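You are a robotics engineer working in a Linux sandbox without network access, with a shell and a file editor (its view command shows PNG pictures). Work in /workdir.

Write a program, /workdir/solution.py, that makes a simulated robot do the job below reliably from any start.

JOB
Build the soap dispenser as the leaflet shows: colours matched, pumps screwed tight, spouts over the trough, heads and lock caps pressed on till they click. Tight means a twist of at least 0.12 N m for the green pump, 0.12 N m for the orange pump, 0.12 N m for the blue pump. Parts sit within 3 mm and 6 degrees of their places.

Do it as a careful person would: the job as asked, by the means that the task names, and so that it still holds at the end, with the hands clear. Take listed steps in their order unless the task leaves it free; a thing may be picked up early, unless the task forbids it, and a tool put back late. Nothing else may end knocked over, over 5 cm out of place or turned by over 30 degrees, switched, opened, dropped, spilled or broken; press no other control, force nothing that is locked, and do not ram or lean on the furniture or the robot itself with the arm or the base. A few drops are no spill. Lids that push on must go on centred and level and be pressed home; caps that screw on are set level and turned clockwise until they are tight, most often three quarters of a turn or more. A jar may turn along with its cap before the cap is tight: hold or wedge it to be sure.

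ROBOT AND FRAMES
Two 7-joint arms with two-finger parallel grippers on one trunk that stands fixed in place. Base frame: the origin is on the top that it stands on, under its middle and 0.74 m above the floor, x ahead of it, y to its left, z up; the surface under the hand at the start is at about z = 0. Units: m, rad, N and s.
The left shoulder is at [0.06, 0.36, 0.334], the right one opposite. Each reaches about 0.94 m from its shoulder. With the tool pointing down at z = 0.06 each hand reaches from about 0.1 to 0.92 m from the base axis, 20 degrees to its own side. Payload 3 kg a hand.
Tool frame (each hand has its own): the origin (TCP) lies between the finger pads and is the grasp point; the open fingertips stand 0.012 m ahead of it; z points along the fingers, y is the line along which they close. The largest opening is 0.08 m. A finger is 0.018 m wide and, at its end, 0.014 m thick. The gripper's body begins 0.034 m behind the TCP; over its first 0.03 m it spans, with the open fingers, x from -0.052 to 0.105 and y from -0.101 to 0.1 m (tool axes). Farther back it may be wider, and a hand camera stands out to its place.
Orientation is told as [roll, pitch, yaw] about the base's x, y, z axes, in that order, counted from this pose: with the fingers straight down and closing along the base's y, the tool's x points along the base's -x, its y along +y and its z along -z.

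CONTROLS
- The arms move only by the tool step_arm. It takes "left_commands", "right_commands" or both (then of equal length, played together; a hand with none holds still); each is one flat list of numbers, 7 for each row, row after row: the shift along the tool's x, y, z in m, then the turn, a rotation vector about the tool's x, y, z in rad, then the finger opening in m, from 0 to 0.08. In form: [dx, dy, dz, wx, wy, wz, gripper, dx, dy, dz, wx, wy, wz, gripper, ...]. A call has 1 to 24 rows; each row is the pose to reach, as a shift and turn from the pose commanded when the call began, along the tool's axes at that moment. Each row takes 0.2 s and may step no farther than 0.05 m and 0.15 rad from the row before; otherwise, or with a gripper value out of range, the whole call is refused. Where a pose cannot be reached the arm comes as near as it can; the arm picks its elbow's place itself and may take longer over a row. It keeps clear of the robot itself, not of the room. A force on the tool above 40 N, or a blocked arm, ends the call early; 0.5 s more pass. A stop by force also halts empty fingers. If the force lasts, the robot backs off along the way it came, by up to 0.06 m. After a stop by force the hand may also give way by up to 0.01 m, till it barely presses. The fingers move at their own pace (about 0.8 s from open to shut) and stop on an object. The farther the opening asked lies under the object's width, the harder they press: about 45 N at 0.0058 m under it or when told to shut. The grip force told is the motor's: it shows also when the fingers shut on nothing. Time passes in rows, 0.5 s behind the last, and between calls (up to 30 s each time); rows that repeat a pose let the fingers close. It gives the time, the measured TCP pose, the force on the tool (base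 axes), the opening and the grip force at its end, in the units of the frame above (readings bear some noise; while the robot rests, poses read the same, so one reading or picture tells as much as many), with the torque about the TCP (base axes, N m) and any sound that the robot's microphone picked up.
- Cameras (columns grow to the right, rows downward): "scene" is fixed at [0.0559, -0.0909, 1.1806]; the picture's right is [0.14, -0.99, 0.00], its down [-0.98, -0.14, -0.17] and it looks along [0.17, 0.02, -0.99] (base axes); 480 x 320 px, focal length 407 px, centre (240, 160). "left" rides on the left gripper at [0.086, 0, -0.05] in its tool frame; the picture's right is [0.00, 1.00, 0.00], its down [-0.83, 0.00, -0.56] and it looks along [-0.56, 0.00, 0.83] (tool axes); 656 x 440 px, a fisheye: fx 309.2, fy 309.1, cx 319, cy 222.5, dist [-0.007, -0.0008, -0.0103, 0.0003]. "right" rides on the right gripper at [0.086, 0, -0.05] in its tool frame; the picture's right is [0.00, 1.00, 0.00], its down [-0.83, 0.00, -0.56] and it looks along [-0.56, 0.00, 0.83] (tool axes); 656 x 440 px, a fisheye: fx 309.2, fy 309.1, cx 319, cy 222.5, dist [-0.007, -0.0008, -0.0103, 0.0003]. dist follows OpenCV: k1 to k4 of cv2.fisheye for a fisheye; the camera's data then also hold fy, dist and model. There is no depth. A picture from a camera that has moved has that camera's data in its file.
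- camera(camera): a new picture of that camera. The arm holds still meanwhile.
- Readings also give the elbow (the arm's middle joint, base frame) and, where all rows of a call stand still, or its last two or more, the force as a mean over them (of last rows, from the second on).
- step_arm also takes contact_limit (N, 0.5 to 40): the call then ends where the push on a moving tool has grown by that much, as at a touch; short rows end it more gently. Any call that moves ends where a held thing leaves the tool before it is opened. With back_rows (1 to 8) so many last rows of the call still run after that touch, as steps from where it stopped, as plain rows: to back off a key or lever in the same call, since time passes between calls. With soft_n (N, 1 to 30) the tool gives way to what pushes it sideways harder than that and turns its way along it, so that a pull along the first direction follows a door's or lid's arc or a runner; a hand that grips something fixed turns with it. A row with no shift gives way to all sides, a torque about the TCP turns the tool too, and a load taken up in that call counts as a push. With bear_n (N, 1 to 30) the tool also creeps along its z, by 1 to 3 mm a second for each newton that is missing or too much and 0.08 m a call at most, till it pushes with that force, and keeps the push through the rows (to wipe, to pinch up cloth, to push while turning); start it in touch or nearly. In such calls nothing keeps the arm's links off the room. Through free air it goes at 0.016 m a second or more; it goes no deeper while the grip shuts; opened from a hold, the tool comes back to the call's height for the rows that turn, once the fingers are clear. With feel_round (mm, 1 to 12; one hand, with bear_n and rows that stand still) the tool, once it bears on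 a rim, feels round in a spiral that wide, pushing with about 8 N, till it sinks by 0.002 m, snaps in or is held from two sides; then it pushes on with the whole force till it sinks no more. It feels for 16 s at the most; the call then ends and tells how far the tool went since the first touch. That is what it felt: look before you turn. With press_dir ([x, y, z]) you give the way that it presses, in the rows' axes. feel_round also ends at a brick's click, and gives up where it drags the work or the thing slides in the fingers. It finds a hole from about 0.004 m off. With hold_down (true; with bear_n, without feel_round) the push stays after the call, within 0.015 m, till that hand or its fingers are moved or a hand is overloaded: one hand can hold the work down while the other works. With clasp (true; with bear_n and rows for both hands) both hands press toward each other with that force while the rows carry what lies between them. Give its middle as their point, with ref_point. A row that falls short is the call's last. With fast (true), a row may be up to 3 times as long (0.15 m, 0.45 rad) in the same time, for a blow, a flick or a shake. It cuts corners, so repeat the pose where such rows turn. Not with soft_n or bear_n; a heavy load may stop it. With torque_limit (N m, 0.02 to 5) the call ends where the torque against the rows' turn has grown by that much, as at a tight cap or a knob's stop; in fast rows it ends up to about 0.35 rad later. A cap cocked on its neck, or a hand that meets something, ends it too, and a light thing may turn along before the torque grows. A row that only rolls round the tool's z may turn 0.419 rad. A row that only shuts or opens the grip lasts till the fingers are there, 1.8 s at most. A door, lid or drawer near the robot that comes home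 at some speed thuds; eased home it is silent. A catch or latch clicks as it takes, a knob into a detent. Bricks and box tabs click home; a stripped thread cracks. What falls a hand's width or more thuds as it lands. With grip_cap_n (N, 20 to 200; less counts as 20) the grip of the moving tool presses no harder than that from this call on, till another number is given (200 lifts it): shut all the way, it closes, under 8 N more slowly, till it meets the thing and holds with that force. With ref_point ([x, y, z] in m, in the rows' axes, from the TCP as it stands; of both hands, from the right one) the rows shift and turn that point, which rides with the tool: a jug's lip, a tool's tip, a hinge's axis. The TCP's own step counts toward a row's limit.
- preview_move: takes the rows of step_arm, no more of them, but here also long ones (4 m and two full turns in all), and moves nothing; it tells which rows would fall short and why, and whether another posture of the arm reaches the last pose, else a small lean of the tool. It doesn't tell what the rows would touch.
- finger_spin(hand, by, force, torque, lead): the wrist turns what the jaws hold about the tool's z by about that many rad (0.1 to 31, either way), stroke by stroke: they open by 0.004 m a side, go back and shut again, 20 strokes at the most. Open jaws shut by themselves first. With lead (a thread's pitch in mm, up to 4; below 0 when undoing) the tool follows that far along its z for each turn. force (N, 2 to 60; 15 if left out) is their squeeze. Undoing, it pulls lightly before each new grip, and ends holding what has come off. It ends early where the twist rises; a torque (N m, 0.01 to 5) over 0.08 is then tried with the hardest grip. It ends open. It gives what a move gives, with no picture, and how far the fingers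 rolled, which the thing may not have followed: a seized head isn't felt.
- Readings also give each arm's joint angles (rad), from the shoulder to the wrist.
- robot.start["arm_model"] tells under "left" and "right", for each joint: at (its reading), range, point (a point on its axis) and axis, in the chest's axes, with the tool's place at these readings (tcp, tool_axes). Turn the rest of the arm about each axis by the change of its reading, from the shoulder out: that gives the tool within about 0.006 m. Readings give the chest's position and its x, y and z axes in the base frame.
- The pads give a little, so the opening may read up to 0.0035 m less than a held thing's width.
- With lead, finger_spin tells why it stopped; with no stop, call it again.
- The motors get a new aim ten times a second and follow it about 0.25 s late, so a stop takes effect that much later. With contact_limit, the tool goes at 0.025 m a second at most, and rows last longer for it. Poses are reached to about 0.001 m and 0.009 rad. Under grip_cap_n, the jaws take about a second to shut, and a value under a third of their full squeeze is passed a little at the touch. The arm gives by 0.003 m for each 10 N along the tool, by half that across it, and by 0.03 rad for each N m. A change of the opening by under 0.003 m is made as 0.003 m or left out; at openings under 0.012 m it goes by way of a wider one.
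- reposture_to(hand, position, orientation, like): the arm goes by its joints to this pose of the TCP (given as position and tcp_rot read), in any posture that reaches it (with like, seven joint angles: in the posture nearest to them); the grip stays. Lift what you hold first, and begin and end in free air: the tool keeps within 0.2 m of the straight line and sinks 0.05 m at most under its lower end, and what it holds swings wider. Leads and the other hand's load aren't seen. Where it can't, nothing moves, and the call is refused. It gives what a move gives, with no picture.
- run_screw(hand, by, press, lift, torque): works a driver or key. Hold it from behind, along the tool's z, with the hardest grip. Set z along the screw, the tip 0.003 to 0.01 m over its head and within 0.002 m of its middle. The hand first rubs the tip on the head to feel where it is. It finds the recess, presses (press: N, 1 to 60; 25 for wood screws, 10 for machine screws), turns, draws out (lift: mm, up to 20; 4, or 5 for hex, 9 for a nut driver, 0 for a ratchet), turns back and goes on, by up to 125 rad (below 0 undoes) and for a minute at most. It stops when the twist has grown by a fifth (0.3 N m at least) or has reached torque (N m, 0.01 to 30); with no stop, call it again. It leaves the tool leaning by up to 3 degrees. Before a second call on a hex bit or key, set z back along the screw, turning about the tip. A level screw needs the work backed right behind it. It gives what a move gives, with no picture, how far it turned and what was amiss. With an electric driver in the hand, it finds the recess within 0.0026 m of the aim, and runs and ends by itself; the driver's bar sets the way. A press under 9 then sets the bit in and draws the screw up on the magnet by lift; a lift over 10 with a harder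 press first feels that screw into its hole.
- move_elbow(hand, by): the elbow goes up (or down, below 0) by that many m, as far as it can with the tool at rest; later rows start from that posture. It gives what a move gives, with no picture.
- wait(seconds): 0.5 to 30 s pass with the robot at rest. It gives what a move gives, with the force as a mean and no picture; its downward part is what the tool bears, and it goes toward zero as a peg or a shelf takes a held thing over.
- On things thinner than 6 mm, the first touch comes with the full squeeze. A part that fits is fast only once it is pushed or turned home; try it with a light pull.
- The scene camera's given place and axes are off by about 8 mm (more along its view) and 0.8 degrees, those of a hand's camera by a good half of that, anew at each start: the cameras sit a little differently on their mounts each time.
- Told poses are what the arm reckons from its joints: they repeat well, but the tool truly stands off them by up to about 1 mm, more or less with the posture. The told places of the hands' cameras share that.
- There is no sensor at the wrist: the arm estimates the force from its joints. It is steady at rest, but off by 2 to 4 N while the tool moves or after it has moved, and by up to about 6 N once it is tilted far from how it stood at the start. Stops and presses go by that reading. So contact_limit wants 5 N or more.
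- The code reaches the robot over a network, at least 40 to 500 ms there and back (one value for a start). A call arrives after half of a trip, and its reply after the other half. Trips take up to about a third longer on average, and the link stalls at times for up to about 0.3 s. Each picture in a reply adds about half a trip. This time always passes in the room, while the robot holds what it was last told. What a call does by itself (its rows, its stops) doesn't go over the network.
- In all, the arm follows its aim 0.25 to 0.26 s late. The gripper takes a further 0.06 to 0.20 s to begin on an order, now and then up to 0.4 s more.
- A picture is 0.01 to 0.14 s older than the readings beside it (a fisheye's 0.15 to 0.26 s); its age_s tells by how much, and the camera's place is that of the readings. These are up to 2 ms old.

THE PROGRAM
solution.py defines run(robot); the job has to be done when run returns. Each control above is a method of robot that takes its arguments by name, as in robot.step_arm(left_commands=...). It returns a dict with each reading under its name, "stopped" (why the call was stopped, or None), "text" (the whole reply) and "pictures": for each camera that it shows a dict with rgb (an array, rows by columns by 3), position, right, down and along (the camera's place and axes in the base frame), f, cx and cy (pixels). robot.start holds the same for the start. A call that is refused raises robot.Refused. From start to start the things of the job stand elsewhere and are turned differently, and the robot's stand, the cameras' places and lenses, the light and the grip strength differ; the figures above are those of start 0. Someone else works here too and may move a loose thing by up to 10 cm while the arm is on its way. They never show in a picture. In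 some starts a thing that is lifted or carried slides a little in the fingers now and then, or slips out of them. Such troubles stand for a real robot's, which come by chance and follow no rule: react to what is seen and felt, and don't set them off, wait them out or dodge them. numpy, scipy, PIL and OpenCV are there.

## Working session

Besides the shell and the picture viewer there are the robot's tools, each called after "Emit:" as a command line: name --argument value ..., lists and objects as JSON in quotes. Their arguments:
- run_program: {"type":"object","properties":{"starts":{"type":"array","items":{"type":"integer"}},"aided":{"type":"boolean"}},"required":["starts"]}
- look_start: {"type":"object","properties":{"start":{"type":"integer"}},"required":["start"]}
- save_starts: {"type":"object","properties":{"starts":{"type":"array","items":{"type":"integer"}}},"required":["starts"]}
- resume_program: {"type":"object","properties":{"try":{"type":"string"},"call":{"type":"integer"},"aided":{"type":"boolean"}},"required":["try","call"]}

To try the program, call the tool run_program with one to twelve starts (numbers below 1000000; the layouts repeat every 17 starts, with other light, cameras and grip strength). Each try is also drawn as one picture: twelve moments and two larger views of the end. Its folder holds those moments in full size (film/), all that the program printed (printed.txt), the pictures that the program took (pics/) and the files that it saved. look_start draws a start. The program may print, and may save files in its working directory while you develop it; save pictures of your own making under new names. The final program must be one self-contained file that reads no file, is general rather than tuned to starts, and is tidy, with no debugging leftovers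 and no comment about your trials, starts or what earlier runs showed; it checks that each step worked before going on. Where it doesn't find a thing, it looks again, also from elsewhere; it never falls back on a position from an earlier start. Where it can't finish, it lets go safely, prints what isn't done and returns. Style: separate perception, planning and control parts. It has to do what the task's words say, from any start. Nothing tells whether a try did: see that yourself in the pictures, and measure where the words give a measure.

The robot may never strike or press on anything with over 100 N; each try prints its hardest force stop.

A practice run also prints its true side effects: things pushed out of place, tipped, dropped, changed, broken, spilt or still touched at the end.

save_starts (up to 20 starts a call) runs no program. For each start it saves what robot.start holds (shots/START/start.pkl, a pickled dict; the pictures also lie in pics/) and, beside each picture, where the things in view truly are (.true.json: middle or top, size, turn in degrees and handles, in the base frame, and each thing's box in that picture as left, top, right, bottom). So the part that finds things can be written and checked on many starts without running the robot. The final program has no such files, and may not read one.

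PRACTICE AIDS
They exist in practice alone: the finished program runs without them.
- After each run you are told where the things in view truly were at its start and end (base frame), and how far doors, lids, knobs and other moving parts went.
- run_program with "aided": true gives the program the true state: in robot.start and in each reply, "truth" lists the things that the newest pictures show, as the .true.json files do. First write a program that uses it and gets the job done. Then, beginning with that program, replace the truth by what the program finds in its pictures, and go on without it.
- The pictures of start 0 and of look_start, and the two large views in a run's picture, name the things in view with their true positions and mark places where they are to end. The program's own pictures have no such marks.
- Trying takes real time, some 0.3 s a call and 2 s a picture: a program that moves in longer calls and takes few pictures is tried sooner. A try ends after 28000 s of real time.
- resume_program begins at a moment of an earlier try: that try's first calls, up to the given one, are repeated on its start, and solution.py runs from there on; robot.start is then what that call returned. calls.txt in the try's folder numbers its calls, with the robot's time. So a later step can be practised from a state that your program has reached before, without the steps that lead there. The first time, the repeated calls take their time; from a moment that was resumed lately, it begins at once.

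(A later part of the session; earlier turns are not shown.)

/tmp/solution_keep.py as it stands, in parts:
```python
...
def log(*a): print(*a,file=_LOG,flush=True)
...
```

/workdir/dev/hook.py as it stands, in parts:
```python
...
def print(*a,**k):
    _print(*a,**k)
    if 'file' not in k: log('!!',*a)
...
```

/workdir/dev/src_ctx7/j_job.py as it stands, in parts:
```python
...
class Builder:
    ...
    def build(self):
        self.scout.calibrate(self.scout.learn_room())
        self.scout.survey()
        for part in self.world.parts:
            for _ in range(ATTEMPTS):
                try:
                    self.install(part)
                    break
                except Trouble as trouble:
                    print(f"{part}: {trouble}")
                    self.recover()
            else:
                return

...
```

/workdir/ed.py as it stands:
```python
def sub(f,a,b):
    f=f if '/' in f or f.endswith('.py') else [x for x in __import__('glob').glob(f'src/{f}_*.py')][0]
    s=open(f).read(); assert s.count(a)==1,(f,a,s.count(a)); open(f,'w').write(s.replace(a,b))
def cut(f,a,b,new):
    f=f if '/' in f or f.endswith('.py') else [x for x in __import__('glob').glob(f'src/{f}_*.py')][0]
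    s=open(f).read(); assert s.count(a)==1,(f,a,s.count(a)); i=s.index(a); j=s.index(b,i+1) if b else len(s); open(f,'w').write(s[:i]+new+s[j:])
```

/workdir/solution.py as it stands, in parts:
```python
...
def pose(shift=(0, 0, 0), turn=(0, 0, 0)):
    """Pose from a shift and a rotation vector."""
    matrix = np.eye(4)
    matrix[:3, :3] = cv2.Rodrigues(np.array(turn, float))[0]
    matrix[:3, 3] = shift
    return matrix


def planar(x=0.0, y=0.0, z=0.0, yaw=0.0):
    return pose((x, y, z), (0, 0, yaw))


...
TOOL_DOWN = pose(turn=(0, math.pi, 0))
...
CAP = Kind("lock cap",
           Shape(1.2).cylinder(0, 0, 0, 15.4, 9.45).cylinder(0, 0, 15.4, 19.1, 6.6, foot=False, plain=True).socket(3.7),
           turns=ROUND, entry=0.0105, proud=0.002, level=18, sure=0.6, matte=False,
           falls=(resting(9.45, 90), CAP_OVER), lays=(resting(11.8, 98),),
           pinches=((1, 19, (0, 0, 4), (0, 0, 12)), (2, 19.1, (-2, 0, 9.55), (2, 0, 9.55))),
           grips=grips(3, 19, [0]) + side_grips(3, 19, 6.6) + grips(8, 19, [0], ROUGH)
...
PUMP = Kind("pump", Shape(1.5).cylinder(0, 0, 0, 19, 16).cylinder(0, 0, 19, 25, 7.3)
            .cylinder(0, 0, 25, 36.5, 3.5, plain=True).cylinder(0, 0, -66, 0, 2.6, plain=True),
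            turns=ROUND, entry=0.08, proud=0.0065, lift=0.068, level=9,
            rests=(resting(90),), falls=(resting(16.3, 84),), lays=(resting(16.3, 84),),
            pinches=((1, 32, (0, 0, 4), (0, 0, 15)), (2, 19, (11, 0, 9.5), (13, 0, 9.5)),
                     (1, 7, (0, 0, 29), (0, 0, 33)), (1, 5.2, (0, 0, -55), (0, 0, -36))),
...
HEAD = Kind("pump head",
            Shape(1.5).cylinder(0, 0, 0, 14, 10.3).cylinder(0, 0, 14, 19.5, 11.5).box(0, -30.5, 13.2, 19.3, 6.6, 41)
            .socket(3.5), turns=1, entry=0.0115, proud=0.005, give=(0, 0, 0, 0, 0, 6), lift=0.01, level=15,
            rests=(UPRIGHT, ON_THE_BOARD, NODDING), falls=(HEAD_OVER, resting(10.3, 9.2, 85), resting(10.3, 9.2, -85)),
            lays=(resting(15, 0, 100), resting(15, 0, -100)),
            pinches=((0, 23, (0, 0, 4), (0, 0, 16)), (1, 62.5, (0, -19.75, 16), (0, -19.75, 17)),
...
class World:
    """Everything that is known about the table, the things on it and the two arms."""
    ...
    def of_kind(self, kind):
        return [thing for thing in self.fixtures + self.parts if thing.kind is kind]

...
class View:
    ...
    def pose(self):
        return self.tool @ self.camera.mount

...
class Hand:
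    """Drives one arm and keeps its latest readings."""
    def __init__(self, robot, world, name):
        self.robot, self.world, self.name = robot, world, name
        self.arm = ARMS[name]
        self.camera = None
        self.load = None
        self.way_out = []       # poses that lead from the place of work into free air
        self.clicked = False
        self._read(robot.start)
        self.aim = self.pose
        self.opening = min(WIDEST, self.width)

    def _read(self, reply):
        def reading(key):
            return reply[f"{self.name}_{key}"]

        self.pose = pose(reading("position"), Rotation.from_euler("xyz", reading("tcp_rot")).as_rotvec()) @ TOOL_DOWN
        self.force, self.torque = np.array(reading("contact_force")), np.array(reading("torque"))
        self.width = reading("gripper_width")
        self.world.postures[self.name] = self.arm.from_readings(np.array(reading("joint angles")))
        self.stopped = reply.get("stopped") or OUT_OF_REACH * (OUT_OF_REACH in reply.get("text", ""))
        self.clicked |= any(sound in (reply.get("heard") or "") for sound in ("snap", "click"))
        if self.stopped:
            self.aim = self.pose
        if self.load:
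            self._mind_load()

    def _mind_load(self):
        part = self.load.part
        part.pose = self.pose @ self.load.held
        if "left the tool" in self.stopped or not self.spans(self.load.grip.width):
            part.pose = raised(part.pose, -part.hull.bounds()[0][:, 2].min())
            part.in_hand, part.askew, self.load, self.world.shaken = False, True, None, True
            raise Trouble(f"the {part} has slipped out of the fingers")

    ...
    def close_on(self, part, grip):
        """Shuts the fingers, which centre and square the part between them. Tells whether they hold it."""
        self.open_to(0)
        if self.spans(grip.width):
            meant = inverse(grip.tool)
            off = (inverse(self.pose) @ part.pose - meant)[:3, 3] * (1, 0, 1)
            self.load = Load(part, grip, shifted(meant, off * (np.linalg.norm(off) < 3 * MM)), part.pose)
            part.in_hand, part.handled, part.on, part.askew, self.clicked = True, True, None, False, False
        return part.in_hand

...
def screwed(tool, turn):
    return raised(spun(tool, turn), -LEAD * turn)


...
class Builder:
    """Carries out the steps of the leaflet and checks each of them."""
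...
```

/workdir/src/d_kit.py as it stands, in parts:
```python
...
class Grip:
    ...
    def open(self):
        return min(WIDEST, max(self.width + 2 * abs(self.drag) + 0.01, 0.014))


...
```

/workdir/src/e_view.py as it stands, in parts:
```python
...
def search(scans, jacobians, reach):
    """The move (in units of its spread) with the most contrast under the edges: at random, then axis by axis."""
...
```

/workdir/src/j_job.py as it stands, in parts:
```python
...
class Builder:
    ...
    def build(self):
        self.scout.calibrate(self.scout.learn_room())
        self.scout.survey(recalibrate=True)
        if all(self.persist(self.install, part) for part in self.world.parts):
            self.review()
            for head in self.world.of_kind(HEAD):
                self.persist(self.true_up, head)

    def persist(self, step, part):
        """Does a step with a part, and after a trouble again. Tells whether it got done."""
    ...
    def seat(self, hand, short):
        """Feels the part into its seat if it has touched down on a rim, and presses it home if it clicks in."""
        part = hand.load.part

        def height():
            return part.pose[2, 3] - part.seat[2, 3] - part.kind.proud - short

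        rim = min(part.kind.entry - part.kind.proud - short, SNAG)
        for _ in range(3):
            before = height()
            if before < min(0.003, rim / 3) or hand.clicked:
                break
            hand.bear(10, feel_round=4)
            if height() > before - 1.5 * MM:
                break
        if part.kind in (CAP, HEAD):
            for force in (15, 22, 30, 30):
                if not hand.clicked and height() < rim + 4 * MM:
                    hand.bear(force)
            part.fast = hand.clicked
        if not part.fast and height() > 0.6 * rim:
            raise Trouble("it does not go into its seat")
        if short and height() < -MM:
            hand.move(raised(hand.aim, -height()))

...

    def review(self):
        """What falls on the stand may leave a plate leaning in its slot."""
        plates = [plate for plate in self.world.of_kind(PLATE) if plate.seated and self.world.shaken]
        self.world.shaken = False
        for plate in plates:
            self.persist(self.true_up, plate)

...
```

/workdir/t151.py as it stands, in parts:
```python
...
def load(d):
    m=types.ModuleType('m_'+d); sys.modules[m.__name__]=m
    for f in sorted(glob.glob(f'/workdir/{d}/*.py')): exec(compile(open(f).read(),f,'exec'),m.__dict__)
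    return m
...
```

```bash
cd /workdir; ls runs/049_start124 | grep -v "^v[0-9]\|^locate" | head; grep "inseat.*lock cap\|lock cap.*T\[" runs/049_start124/log.txt | tail -8 | cut -c1-160;  grep "inseat.*lock cap\|lock cap.*T\[" runs/049_start118/log.txt | tail -8 | cut -c1-160; sed -n 60,140p dev/hook.py | cut -c1-240
```

```text
calls.txt
film
film.png
log.txt
pics
printed.txt
solution.py
       lock cap True T[-0.3, 0.6, 0.3] yaw0.0 tilt0/0
       lock cap True T[-0.2, 0.4, 0.3] yaw0.0 tilt0/0
       lock cap True T[-221.3, 238.8, 98.3] yaw0.0 tilt0/0
       lock cap True T[-221.6, 238.9, 98.3] yaw0.0 tilt0/0
       lock cap True T[1.1, 0.2, 0.3] yaw0.0 tilt0/0
       lock cap True T[1.1, 0.2, 0.3] yaw0.0 tilt0/0
       lock cap True T[152.3, 28.6, 98.3] yaw0.0 tilt0/0
       lock cap True T[152.0, 28.8, 98.3] yaw0.0 tilt0/0
_trace(Builder,'take',lambda s,w:f"== t={CLK[0]} cpu={time.process_time():.0f} take {w.part} {w.hand} grip#{w.part.kind.grips.index(w.grip) if w.grip in w.part.kind.grips else -1} {w.grip.cost:.1f}+{w.take.cost:.1f}+{w.leave.cost:.1f} {'' i
def _rel(s,h): p=h.load.part; return show(inverse(s.world.goal(p,p.pose))@p.pose)
_trace(Builder,'seat',lambda s,h,short:f'   touch {_rel(s,h)} short={short}',lambda s,r,h,short:f'   seated {_rel(s,h)} fast={h.load.part.fast}')
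_trace(Builder,'recover',lambda s,afresh:f'== t={CLK[0]} recover {afresh}',lambda s,r,afresh:f'   recovered t={CLK[0]} cpu={time.process_time():.0f}')
_trace(Scout,'seek_stand',None,lambda s,r,h:f'   seek {r} {show(s.world.stand.pose)}{tline(s.world.stand)}')
_trace(Builder,'screw',lambda s,p:f'== t={CLK[0]} screw {p}',lambda s,r,p:f'   screwed t={CLK[0]}')
_trace(Builder,'tap_home',lambda s,p:f'== t={CLK[0]} tap {p}')
_trace(Hand,'steer',None,lambda s,r,t,P:f'   miss {((apply(s.pose,P)-apply(t,P))[:,:2]*1000).round(1).tolist()}')

# ---- truth logging (aided tries only)
KN={'dispenser stand':STAND,'square bottle':BOTTLE,'name plate':PLATE,'lock bar':BAR,'drip trough':TROUGH,'pump':PUMP,'pump head':HEAD,'lock cap':CAP}
MID={STAND:(0,0,.0535),BOTTLE:(0,0,.051),PLATE:(0,0,.016),BAR:(0,0,.003),TROUGH:(0,0,.0085),PUMP:(0,0,-.0146),HEAD:(0,-.0205,.01),CAP:(0,0,.0097)}
TRUTH=[None]; SEEN={}
def truth_of(th):
    best=None
    for t in TRUTH[0] or []:
        n=t['name']; col=n.split()[0] if n.split()[0] in COLOURS else ''
        if KN.get(n[len(col):].strip()) is th.kind and col==th.colour:
            e=np.array(t['centre'])-apply(th.pose,MID[th.kind])
            if best is None or np.linalg.norm(e)<np.linalg.norm(best[0]): best=(e,t)
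    return best
def tline(th):
    b=truth_of(th)
    if not b: return ''
    e,t=b; return f" T{(e@th.pose[:3,:3]*1000).round(1).tolist()} yaw{np.degrees(wrap(np.radians(t['yaw'])-yaw_of(th.pose),2*math.pi/th.kind.turns)) if th.kind.turns!=ROUND else 0:.1f} tilt{t['tilt']}/{np.degrees(tilt_of(th.pose)):.0f}"
class Spy:
    def __init__(s,r): s._r=r
    def __getattr__(s,k): return getattr(s._r,k)
    def camera(s,**k):
        r=s._r.camera(**k); TRUTH[0]=r.get('truth')
        for t in TRUTH[0] or []:
            old=SEEN.get(t['name']); c=np.array(t['centre']); SEEN[t['name']]=(c,t['yaw'],t['tilt'])
            held=any(p.in_hand and t['name'].startswith(p.colour) and KN.get(t['name'][len(p.colour):].strip()) is p.kind for p in W[0].parts)
            if held: SEEN[t['name']]=None
            elif old and t['name']!='lock cap' and (np.linalg.norm(c-old[0])>0.0035 or abs(t['tilt']-old[2])>4): log(f"   ** v{NV[0]+1} {t['name']} {old[0]} -> {c} yaw {old[1]}->{t['yaw']} tilt {t['tilt']}")
        return r
W=[None]
_bi=Builder.__init__
def _bi2(s,robot): _bi(s,Spy(robot)); W[0]=s.world
Builder.__init__=_bi2
_fih=fit_in_hand
def fit_in_hand(world,part,held,view):
    f=_fih(world,part,held,view); log(f'   hand v{view.n} before{tline(replace(part,pose=view.tool@held))} after{tline(replace(part,pose=view.tool@f.pose))} d={show(inverse(held)@f.pose)}'); return f
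_vd=vdict
def vdict(v): return dict(_vd(v),truth=TRUTH[0])
_cf=confirm
def confirm(world,thing,views,shift,**k):
    r=_cf(world,thing,views,shift,**k)
    if shift<=1 and thing.kind in MID: log(f'       {thing} {r}{tline(thing)}')
    return r
_pl=Hand.play
def _pl2(s,tools,**o):
    t0=s.torque[2]; r=_pl(s,tools,**o)
    if len(tools)==2 and tools[0] is tools[1]: log(f'     test Tz {t0:.2f} -> {s.torque[2]:.2f} lag {angle_between(s.pose,tools[0]):.3f} z={s.pose[2,3]*1000:.1f}')
    if 'torque_limit' in o: log(f'     stroke {r} Tz {t0:.2f} -> {s.torque[2]:.2f} Fz {s.force[2]} z={s.pose[2,3]*1000:.1f} w={s.width}')
    return r
Hand.play=_pl2
_fis=fit_in_seat
def fit_in_seat(world,part,view):
    QUIET[0]=1; r=_fis(world,part,view); QUIET[0]=0
    log(f'   inseat v{view[-1].n} {part}', None if r is None else show(inverse(part.pose)@r)+tline(replace(part,pose=r))); return r
_ff=find_fallen
def find_fallen(world,survey,part):
    f=_ff(world,survey,part); log(f'   fallen {part} {show(f.pose)} {f.support:.2f}/{f.count} askew={part.askew}{tline(replace(part,pose=f.pose))}'); return f
def _rp(s,**k):
    try: return s._r.reposture_to(**k)
    except s._r.Refused as e:
        log('   REFUSED',k['hand'],'from',W[0].postures[k['hand']].round(3).tolist(),'to',ARMS[k['hand']].from_readings(np.array(k['like'])).round(3).tolist(),'other',W[0].postures[OTHER[k['hand']]].round(2).tolist(),e); raise
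Spy.reposture_to=_rp
_trace(Builder,'turn_back',lambda s,h:f'== t={CLK[0]} turn back {h}',lambda s,r,h:f'   turned {r}')
_tis=turn_in_seat
def turn_in_seat(world,part,views):
    QUIET[0]=1; r=_tis(world,part,views); QUIET[0]=0
    log(f'   awry v{views[-1].n} {part}', None if r is None else np.degrees(r).round(1),tline(part)); return r
_pn=Builder.pass_necks
def _pn2(h,b): log(f'   necks z={(h.load.part.pose[2,3]-h.load.part.seat[2,3])*1000:.1f}'); _pn(h,b)
Builder.pass_necks=staticmethod(_pn2)
```

```bash
cd /workdir; cat > t162.py <<'EOF'
import glob,re
rows=[]
for f in sorted(glob.glob('runs/0[3-5]*/log.txt')):
    L=[l for l in open(f) if ' fit v' not in l]; cur=None
    for i,l in enumerate(L):
        m=re.search(r'== .* take (.*?) (left|right) grip#(-?\d+)',l)
        if m: cur=m.group(1); g=m.group(3)
        if l.startswith('   seated') and cur and (cur=='lock cap' or 'head' in cur):
            z=float(re.search(r'\[(\S+) (\S+) (\S+?)\|',l).group(3)); fast='True' in l
            s=re.search(r'F=\[\s*(\S+)\s+(\S+)\s+(\S+?)\s*\].*snap',L[i-1])
            rows.append((cur=='lock cap',z,fast,float(s.group(3)) if s else None,' pop' in L[i+1],g,f[5:-8]))
for cap in (True,False):
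    R=[r for r in rows if r[0]==cap]; print('cap' if cap else 'head',len(R),'not fast',sum(not r[2] for r in R))
    for lo,hi in ((-9,12),(12,18),(18,25),(25,40)):
        Q=[r for r in R if r[3] is not None and lo<=r[3]<hi]
        print('  F',lo,hi,len(Q),'pop',sum(r[4] for r in Q),'z',sorted(r[1] for r in Q)[::max(1,len(Q)//14)])
print([r for r in rows if r[0] and r[2] and r[1]<-1.5])
EOF
python t162.py; grep -n "class Thing" -A45 src/*.py | cut -d- -f3- | head -70;  grep -n "class World" -A16 src/*.py | cut -d- -f3-; grep -n "\.fast" src/[a-i]*.py
```

```text
cap 103 not fast 10
  F -9 12 7 pop 0 z [-0.8, -0.5, -0.4, -0.2, -0.1, 0.1, 0.2]
  F 12 18 22 pop 0 z [-1.2, -0.6, -0.6, -0.5, -0.5, -0.5, -0.4, -0.3, 0.1, 0.1, 0.1, 0.1, 0.2, 0.3, 0.3, 0.4, 0.4, 0.5, 0.5, 1.1, 1.2, 1.3]
  F 18 25 39 pop 0 z [-3.3, -1.5, -1.1, -0.9, -0.7, -0.6, -0.5, -0.5, -0.4, -0.3, -0.3, -0.2, -0.2, -0.1, 0.0, 0.1, 0.2, 0.3, 0.4, 0.6]
  F 25 40 25 pop 3 z [-4.0, -3.9, -3.7, -3.6, -3.4, -3.3, -3.3, -3.3, -2.8, -2.8, -2.4, -2.1, -1.5, -1.4, -1.1, -0.9, -0.8, -0.8, -0.8, -0.7, -0.6, -0.2, -0.1, -0.0, 0.4]
head 146 not fast 1
  F -9 12 8 pop 0 z [-1.4, -1.1, -1.1, -1.0, -0.9, -0.9, -0.8, -0.2]
  F 12 18 22 pop 0 z [-1.6, -1.3, -1.3, -1.2, -1.2, -1.1, -1.1, -1.1, -1.1, -1.1, -1.1, -1.0, -1.0, -1.0, -1.0, -0.9, -0.7, -0.7, -0.6, -0.5, -0.2, -0.0]
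  F 18 25 59 pop 0 z [-2.2, -1.6, -1.4, -1.3, -1.3, -1.2, -1.1, -1.1, -1.1, -1.0, -1.0, -1.0, -0.9, -0.8, -0.8]
  F 25 40 56 pop 0 z [-3.5, -2.5, -2.1, -1.9, -1.6, -1.6, -1.5, -1.5, -1.4, -1.3, -1.3, -1.3, -1.2, -1.1]
[(True, -3.3, True, 24.2, False, '2', '037_start55'), (True, -4.0, True, 29.2, False, '0', '037_start61'), (True, -2.8, True, 29.7, False, '0', '038_start66'), (True, -2.4, True, 29.5, True, '2', '038_start67'), (True, -2.7, True, 19.5, False, '0', '038_start71'), (True, -3.9, True, 27.0, True, '1', '038_start74'), (True, -3.3, True, 30.6, False, '0', '039_start78'), (True, -2.8, True, 26.6, False, '0', '042_start87'), (True, -3.7, True, 26.7, False, '7', '042_start91'), (True, -2.1, True, 30.5, False, '0', '042_start96'), (True, -3.4, True, 27.1, False, '5', '049_start115'), (True, -3.3, True, 26.4, False, '0', '049_start122'), (True, -3.3, True, 31.3, True, '3', '049_start124'), (True, -3.6, True, 29.5, False, '5', '051_start137')]
src/d_kit.py:232:class Thing:
    """One thing on the table, what it rests on, and for a part of the kit its seat in the stand's frame."""
    kind: Kind
    colour: str = ""
    seat: np.ndarray = None
    pose: np.ndarray = None
    on: "Thing" = None
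    in_hand: bool = False
    askew: bool = False                         # it has fallen, and may lie any way
    handled: bool = False                       # it has been in a hand, or has fallen
    fast: bool = False                          # seen to sit well, pressed home or screwed tight
    awry: bool = False                          # seen to lean or to be swivelled in its seat
    turned: float = 0.0                         # how far it has been screwed on
    relays: int = 0                             # how often it has been set down on the way to its seat
    misses: int = 0                             # how often it was not made out where it then proved to be
    failed: set = field(default_factory=set)    # the hands and grips with which it could not be taken

    def __str__(self):
        return f"{self.colour} {self.kind.name}".strip()

    @property
    def seated(self):
        return self.on is not None and self.on.kind is STAND

    @property
    def tint(self):
        return self.colour or self.kind.tint

    @property
    def loose(self):
        return self.pose is not None and not self.seated and not self.in_hand

    @property
    def done(self):
        return self.seated and self.fast

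    @property
    def rests(self):
        return self.kind.rests + self.kind.falls * self.handled

    @property
    def clarity(self):
        """How much of the usual support its fits can be expected to get."""
        return 1 - 0.15 * min(self.misses, 3)

    @property
src/d_kit.py:316:class World:
    """Everything that is known about the table, the things on it and the two arms."""

    def __init__(self):
        self.parts = kit()
        self.fixtures = [Thing(kind) for kind in (STAND, LEAFLET, RACK, HOLDER, BOARD, CRADLE)]
        self.stand, self.leaflet, self.rack, self.holder, self.board, self.cradle = self.fixtures
        self.table = None
        self.room = None
        self.shaken = False     # something has fallen since the seated plates were last looked at
        self.postures = {}

    @property
    def things(self):
        return [thing for thing in self.fixtures + self.parts if thing.pose is not None and not thing.in_hand]

    def besides(self, *things):
src/d_kit.py:266:        return self.seated and self.fast
```

```bash
cd /workdir; cat > e4.py <<'EOF'
from ed import *
sub('d','''        self.postures = {}
''','''        self.clicked = False    # the part at hand has been heard to click home
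        self.pops = 0           # how many of the other parts have been heard to spring loose
        self.postures = {}
''')
sub('h','''        self.clicked = False
        self._read(robot.start)''','''        self._read(robot.start)''')
sub('h','''        self.clicked |= any(sound in (reply.get("heard") or "") for sound in ("snap", "click"))
''','''        for sound in (reply.get("heard") or "").split(","):
            self._mind_sound(sound)
''')
sub('h','''    def _mind_load(self):''','''    def _mind_sound(self, sound):
        if "snap" in sound or "click" in sound:
            self.world.clicked = True
        elif "pop" in sound and self.load and self.world.clicked:
            self.world.clicked = False
        elif "pop" in sound:
            self.world.pops += 1

    def _mind_load(self):''')
sub('h','''            part.in_hand, part.handled, part.on, part.askew, self.clicked = True, True, None, False, False
''','''            part.in_hand, part.handled, part.on, part.askew, self.world.clicked = True, True, None, False, False
''')
s=open('src/j_job.py').read().replace('hand.clicked','self.world.clicked'); open('src/j_job.py','w').write(s)
sub('j','''        if all(self.persist(self.install, part) for part in self.world.parts):
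            self.review()
            for head in self.world.of_kind(HEAD):
                self.persist(self.true_up, head)
''','''        for part in self.world.parts:
            if not self.persist(self.install, part):
                return
            self.mend()
        self.review()
        for head in self.world.of_kind(HEAD):
            self.persist(self.true_up, head)
            self.mend()
''')
sub('j','''    def review(self):''','''    def mend(self):
        """After a pop the caps and heads are pressed anew, the latest first, till the one that sprang loose clicks."""
        world = self.world
        for _ in range(3):
            pops, world.pops = world.pops, 0
            for part in reversed(world.parts):
                if pops > 0 and part.kind in (CAP, HEAD) and part.done:
                    print(f"{part}: it may have sprung loose")
                    part.fast = False
                    self.persist(self.install, part)
                    pops -= world.clicked

    def review(self):''')
EOF
python e4.py; cat > mk.sh <<'EOF'
#!/bin/sh
# usage: mk.sh [dev files...]
cd /workdir; { first=1; for f in src/*.py "$@"; do [ $first = 1 ] || printf '\n\n'; first=0; cat $f; done; } > solution.py
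EOF
./mk.sh; python unused.py; grep -n "clicked" solution.py; tail -c 200 solution.py | cat -A | tail -4; grep -h -o "heard[^ ]* .\{0,40\}" runs/029_start43/log.txt | head -3
```

```text
unused run 3049
undefined set()
{100: 312, 110: 168, 120: 0, 125: 0, 130: 0, 135: 0} 3058
737:        self.clicked = False    # the part at hand has been heard to click home
2362:            self.world.clicked = True
2363:        elif "pop" in sound and self.load and self.world.clicked:
2364:            self.world.clicked = False
2440:            part.in_hand, part.handled, part.on, part.askew, self.world.clicked = True, True, None, False, False
2847:            if before < min(0.003, rim / 3) or self.world.clicked:
2854:                if not self.world.clicked and height() < rim + 4 * MM:
2856:            part.fast = self.world.clicked
2915:        One that is down and does not give under the hardest push has clicked before.
2919:        self.world.clicked = False
2923:            if self.world.clicked or not hand.move(raised(hand.pose, -depth * MM), step=0.002):
2925:        part.fast = self.world.clicked or (down and bool(hand.stopped))
2990:                    pops -= world.clicked
        builder.build()$
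    except (Trouble, robot.Refused) as trouble:$
        print(trouble)$
    builder.finish()$
```

```bash
cd /workdir; cat > dev/pop.py <<'EOF'
TAP=[None]
_rd=Hand._read
def _rd2(s,r):
    if 'pop' in (r.get('heard') or ''): print('HEARD',r['heard'],r.get('clock'))
    try: _rd(s,r)
    finally:
        if TAP[0] is not None and (s.stopped or abs(s.force[2])>7 or r.get('heard')): TAP[0].append(f"{s.pose[2,3]*1000:.1f}/{s.force[2]:.0f}{'S'*bool(s.stopped)}{r.get('heard') or ''}")
Hand._read=_rd2
_wo=Builder.work_on
def _wo2(s,part,*a):
    r=_wo(s,part,*a)
    if part.kind is not PUMP: TAP[0]=[f'z{r[1][2,3]*1000:.1f}'+' TILT'*int(r[1][2,2]>-0.99)]
    return r
Builder.work_on=_wo2
_th=Builder.tap_home
def _th2(s,part):
    try: _th(s,part)
    finally: print(' tap',part.fast,*(TAP[0] or [])); TAP[0]=None
Builder.tap_home=_th2
_me=Builder.mend; FAKE=[10,15]
def _me2(s):
    if FAKE and s.world.parts[FAKE[0]].done: FAKE.pop(0); s.world.pops+=1
    _me(s)
Builder.mend=_me2
EOF
./mk.sh dev/pop.py; sed -i 's/^ *print(f"{part}: it may have sprung loose")$//' solution.py; python - <<'EOF'
import solution as S, numpy as np
class R: pass
w=S.World()
import pickle
r=R(); r.start=pickle.load(open('shots/0/start.pkl','rb'))
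b=S.Builder(r); h=b.crew.hands['left']
for snd in ('snap','thud, pop',None,'pop'):
    h._read(dict(r.start,heard=snd)); print(snd,b.world.clicked,b.world.pops)
b.mend(); print(b.world.pops)
print(S.screwed(S.TOOL_DOWN,0.3).round(4), (S.TOOL_DOWN@S.planar(z=S.LEAD*.3,yaw=.3)).round(4))
EOF
```

```text
snap True 0
HEARD thud, pop 0.0
thud, pop True 1
None True 1
HEARD pop 0.0
pop True 2
0
[[-9.553e-01  2.955e-01  0.000e+00  0.000e+00]
 [ 2.955e-01  9.553e-01 -0.000e+00  0.000e+00]
 [-0.000e+00  0.000e+00 -1.000e+00 -2.000e-04]
 [ 0.000e+00  0.000e+00  0.000e+00  1.000e+00]] [[-9.553e-01  2.955e-01  0.000e+00  0.000e+00]
 [ 2.955e-01  9.553e-01  0.000e+00  0.000e+00]
 [-0.000e+00  0.000e+00 -1.000e+00 -2.000e-04]
 [ 0.000e+00  0.000e+00  0.000e+00  1.000e+00]]
```

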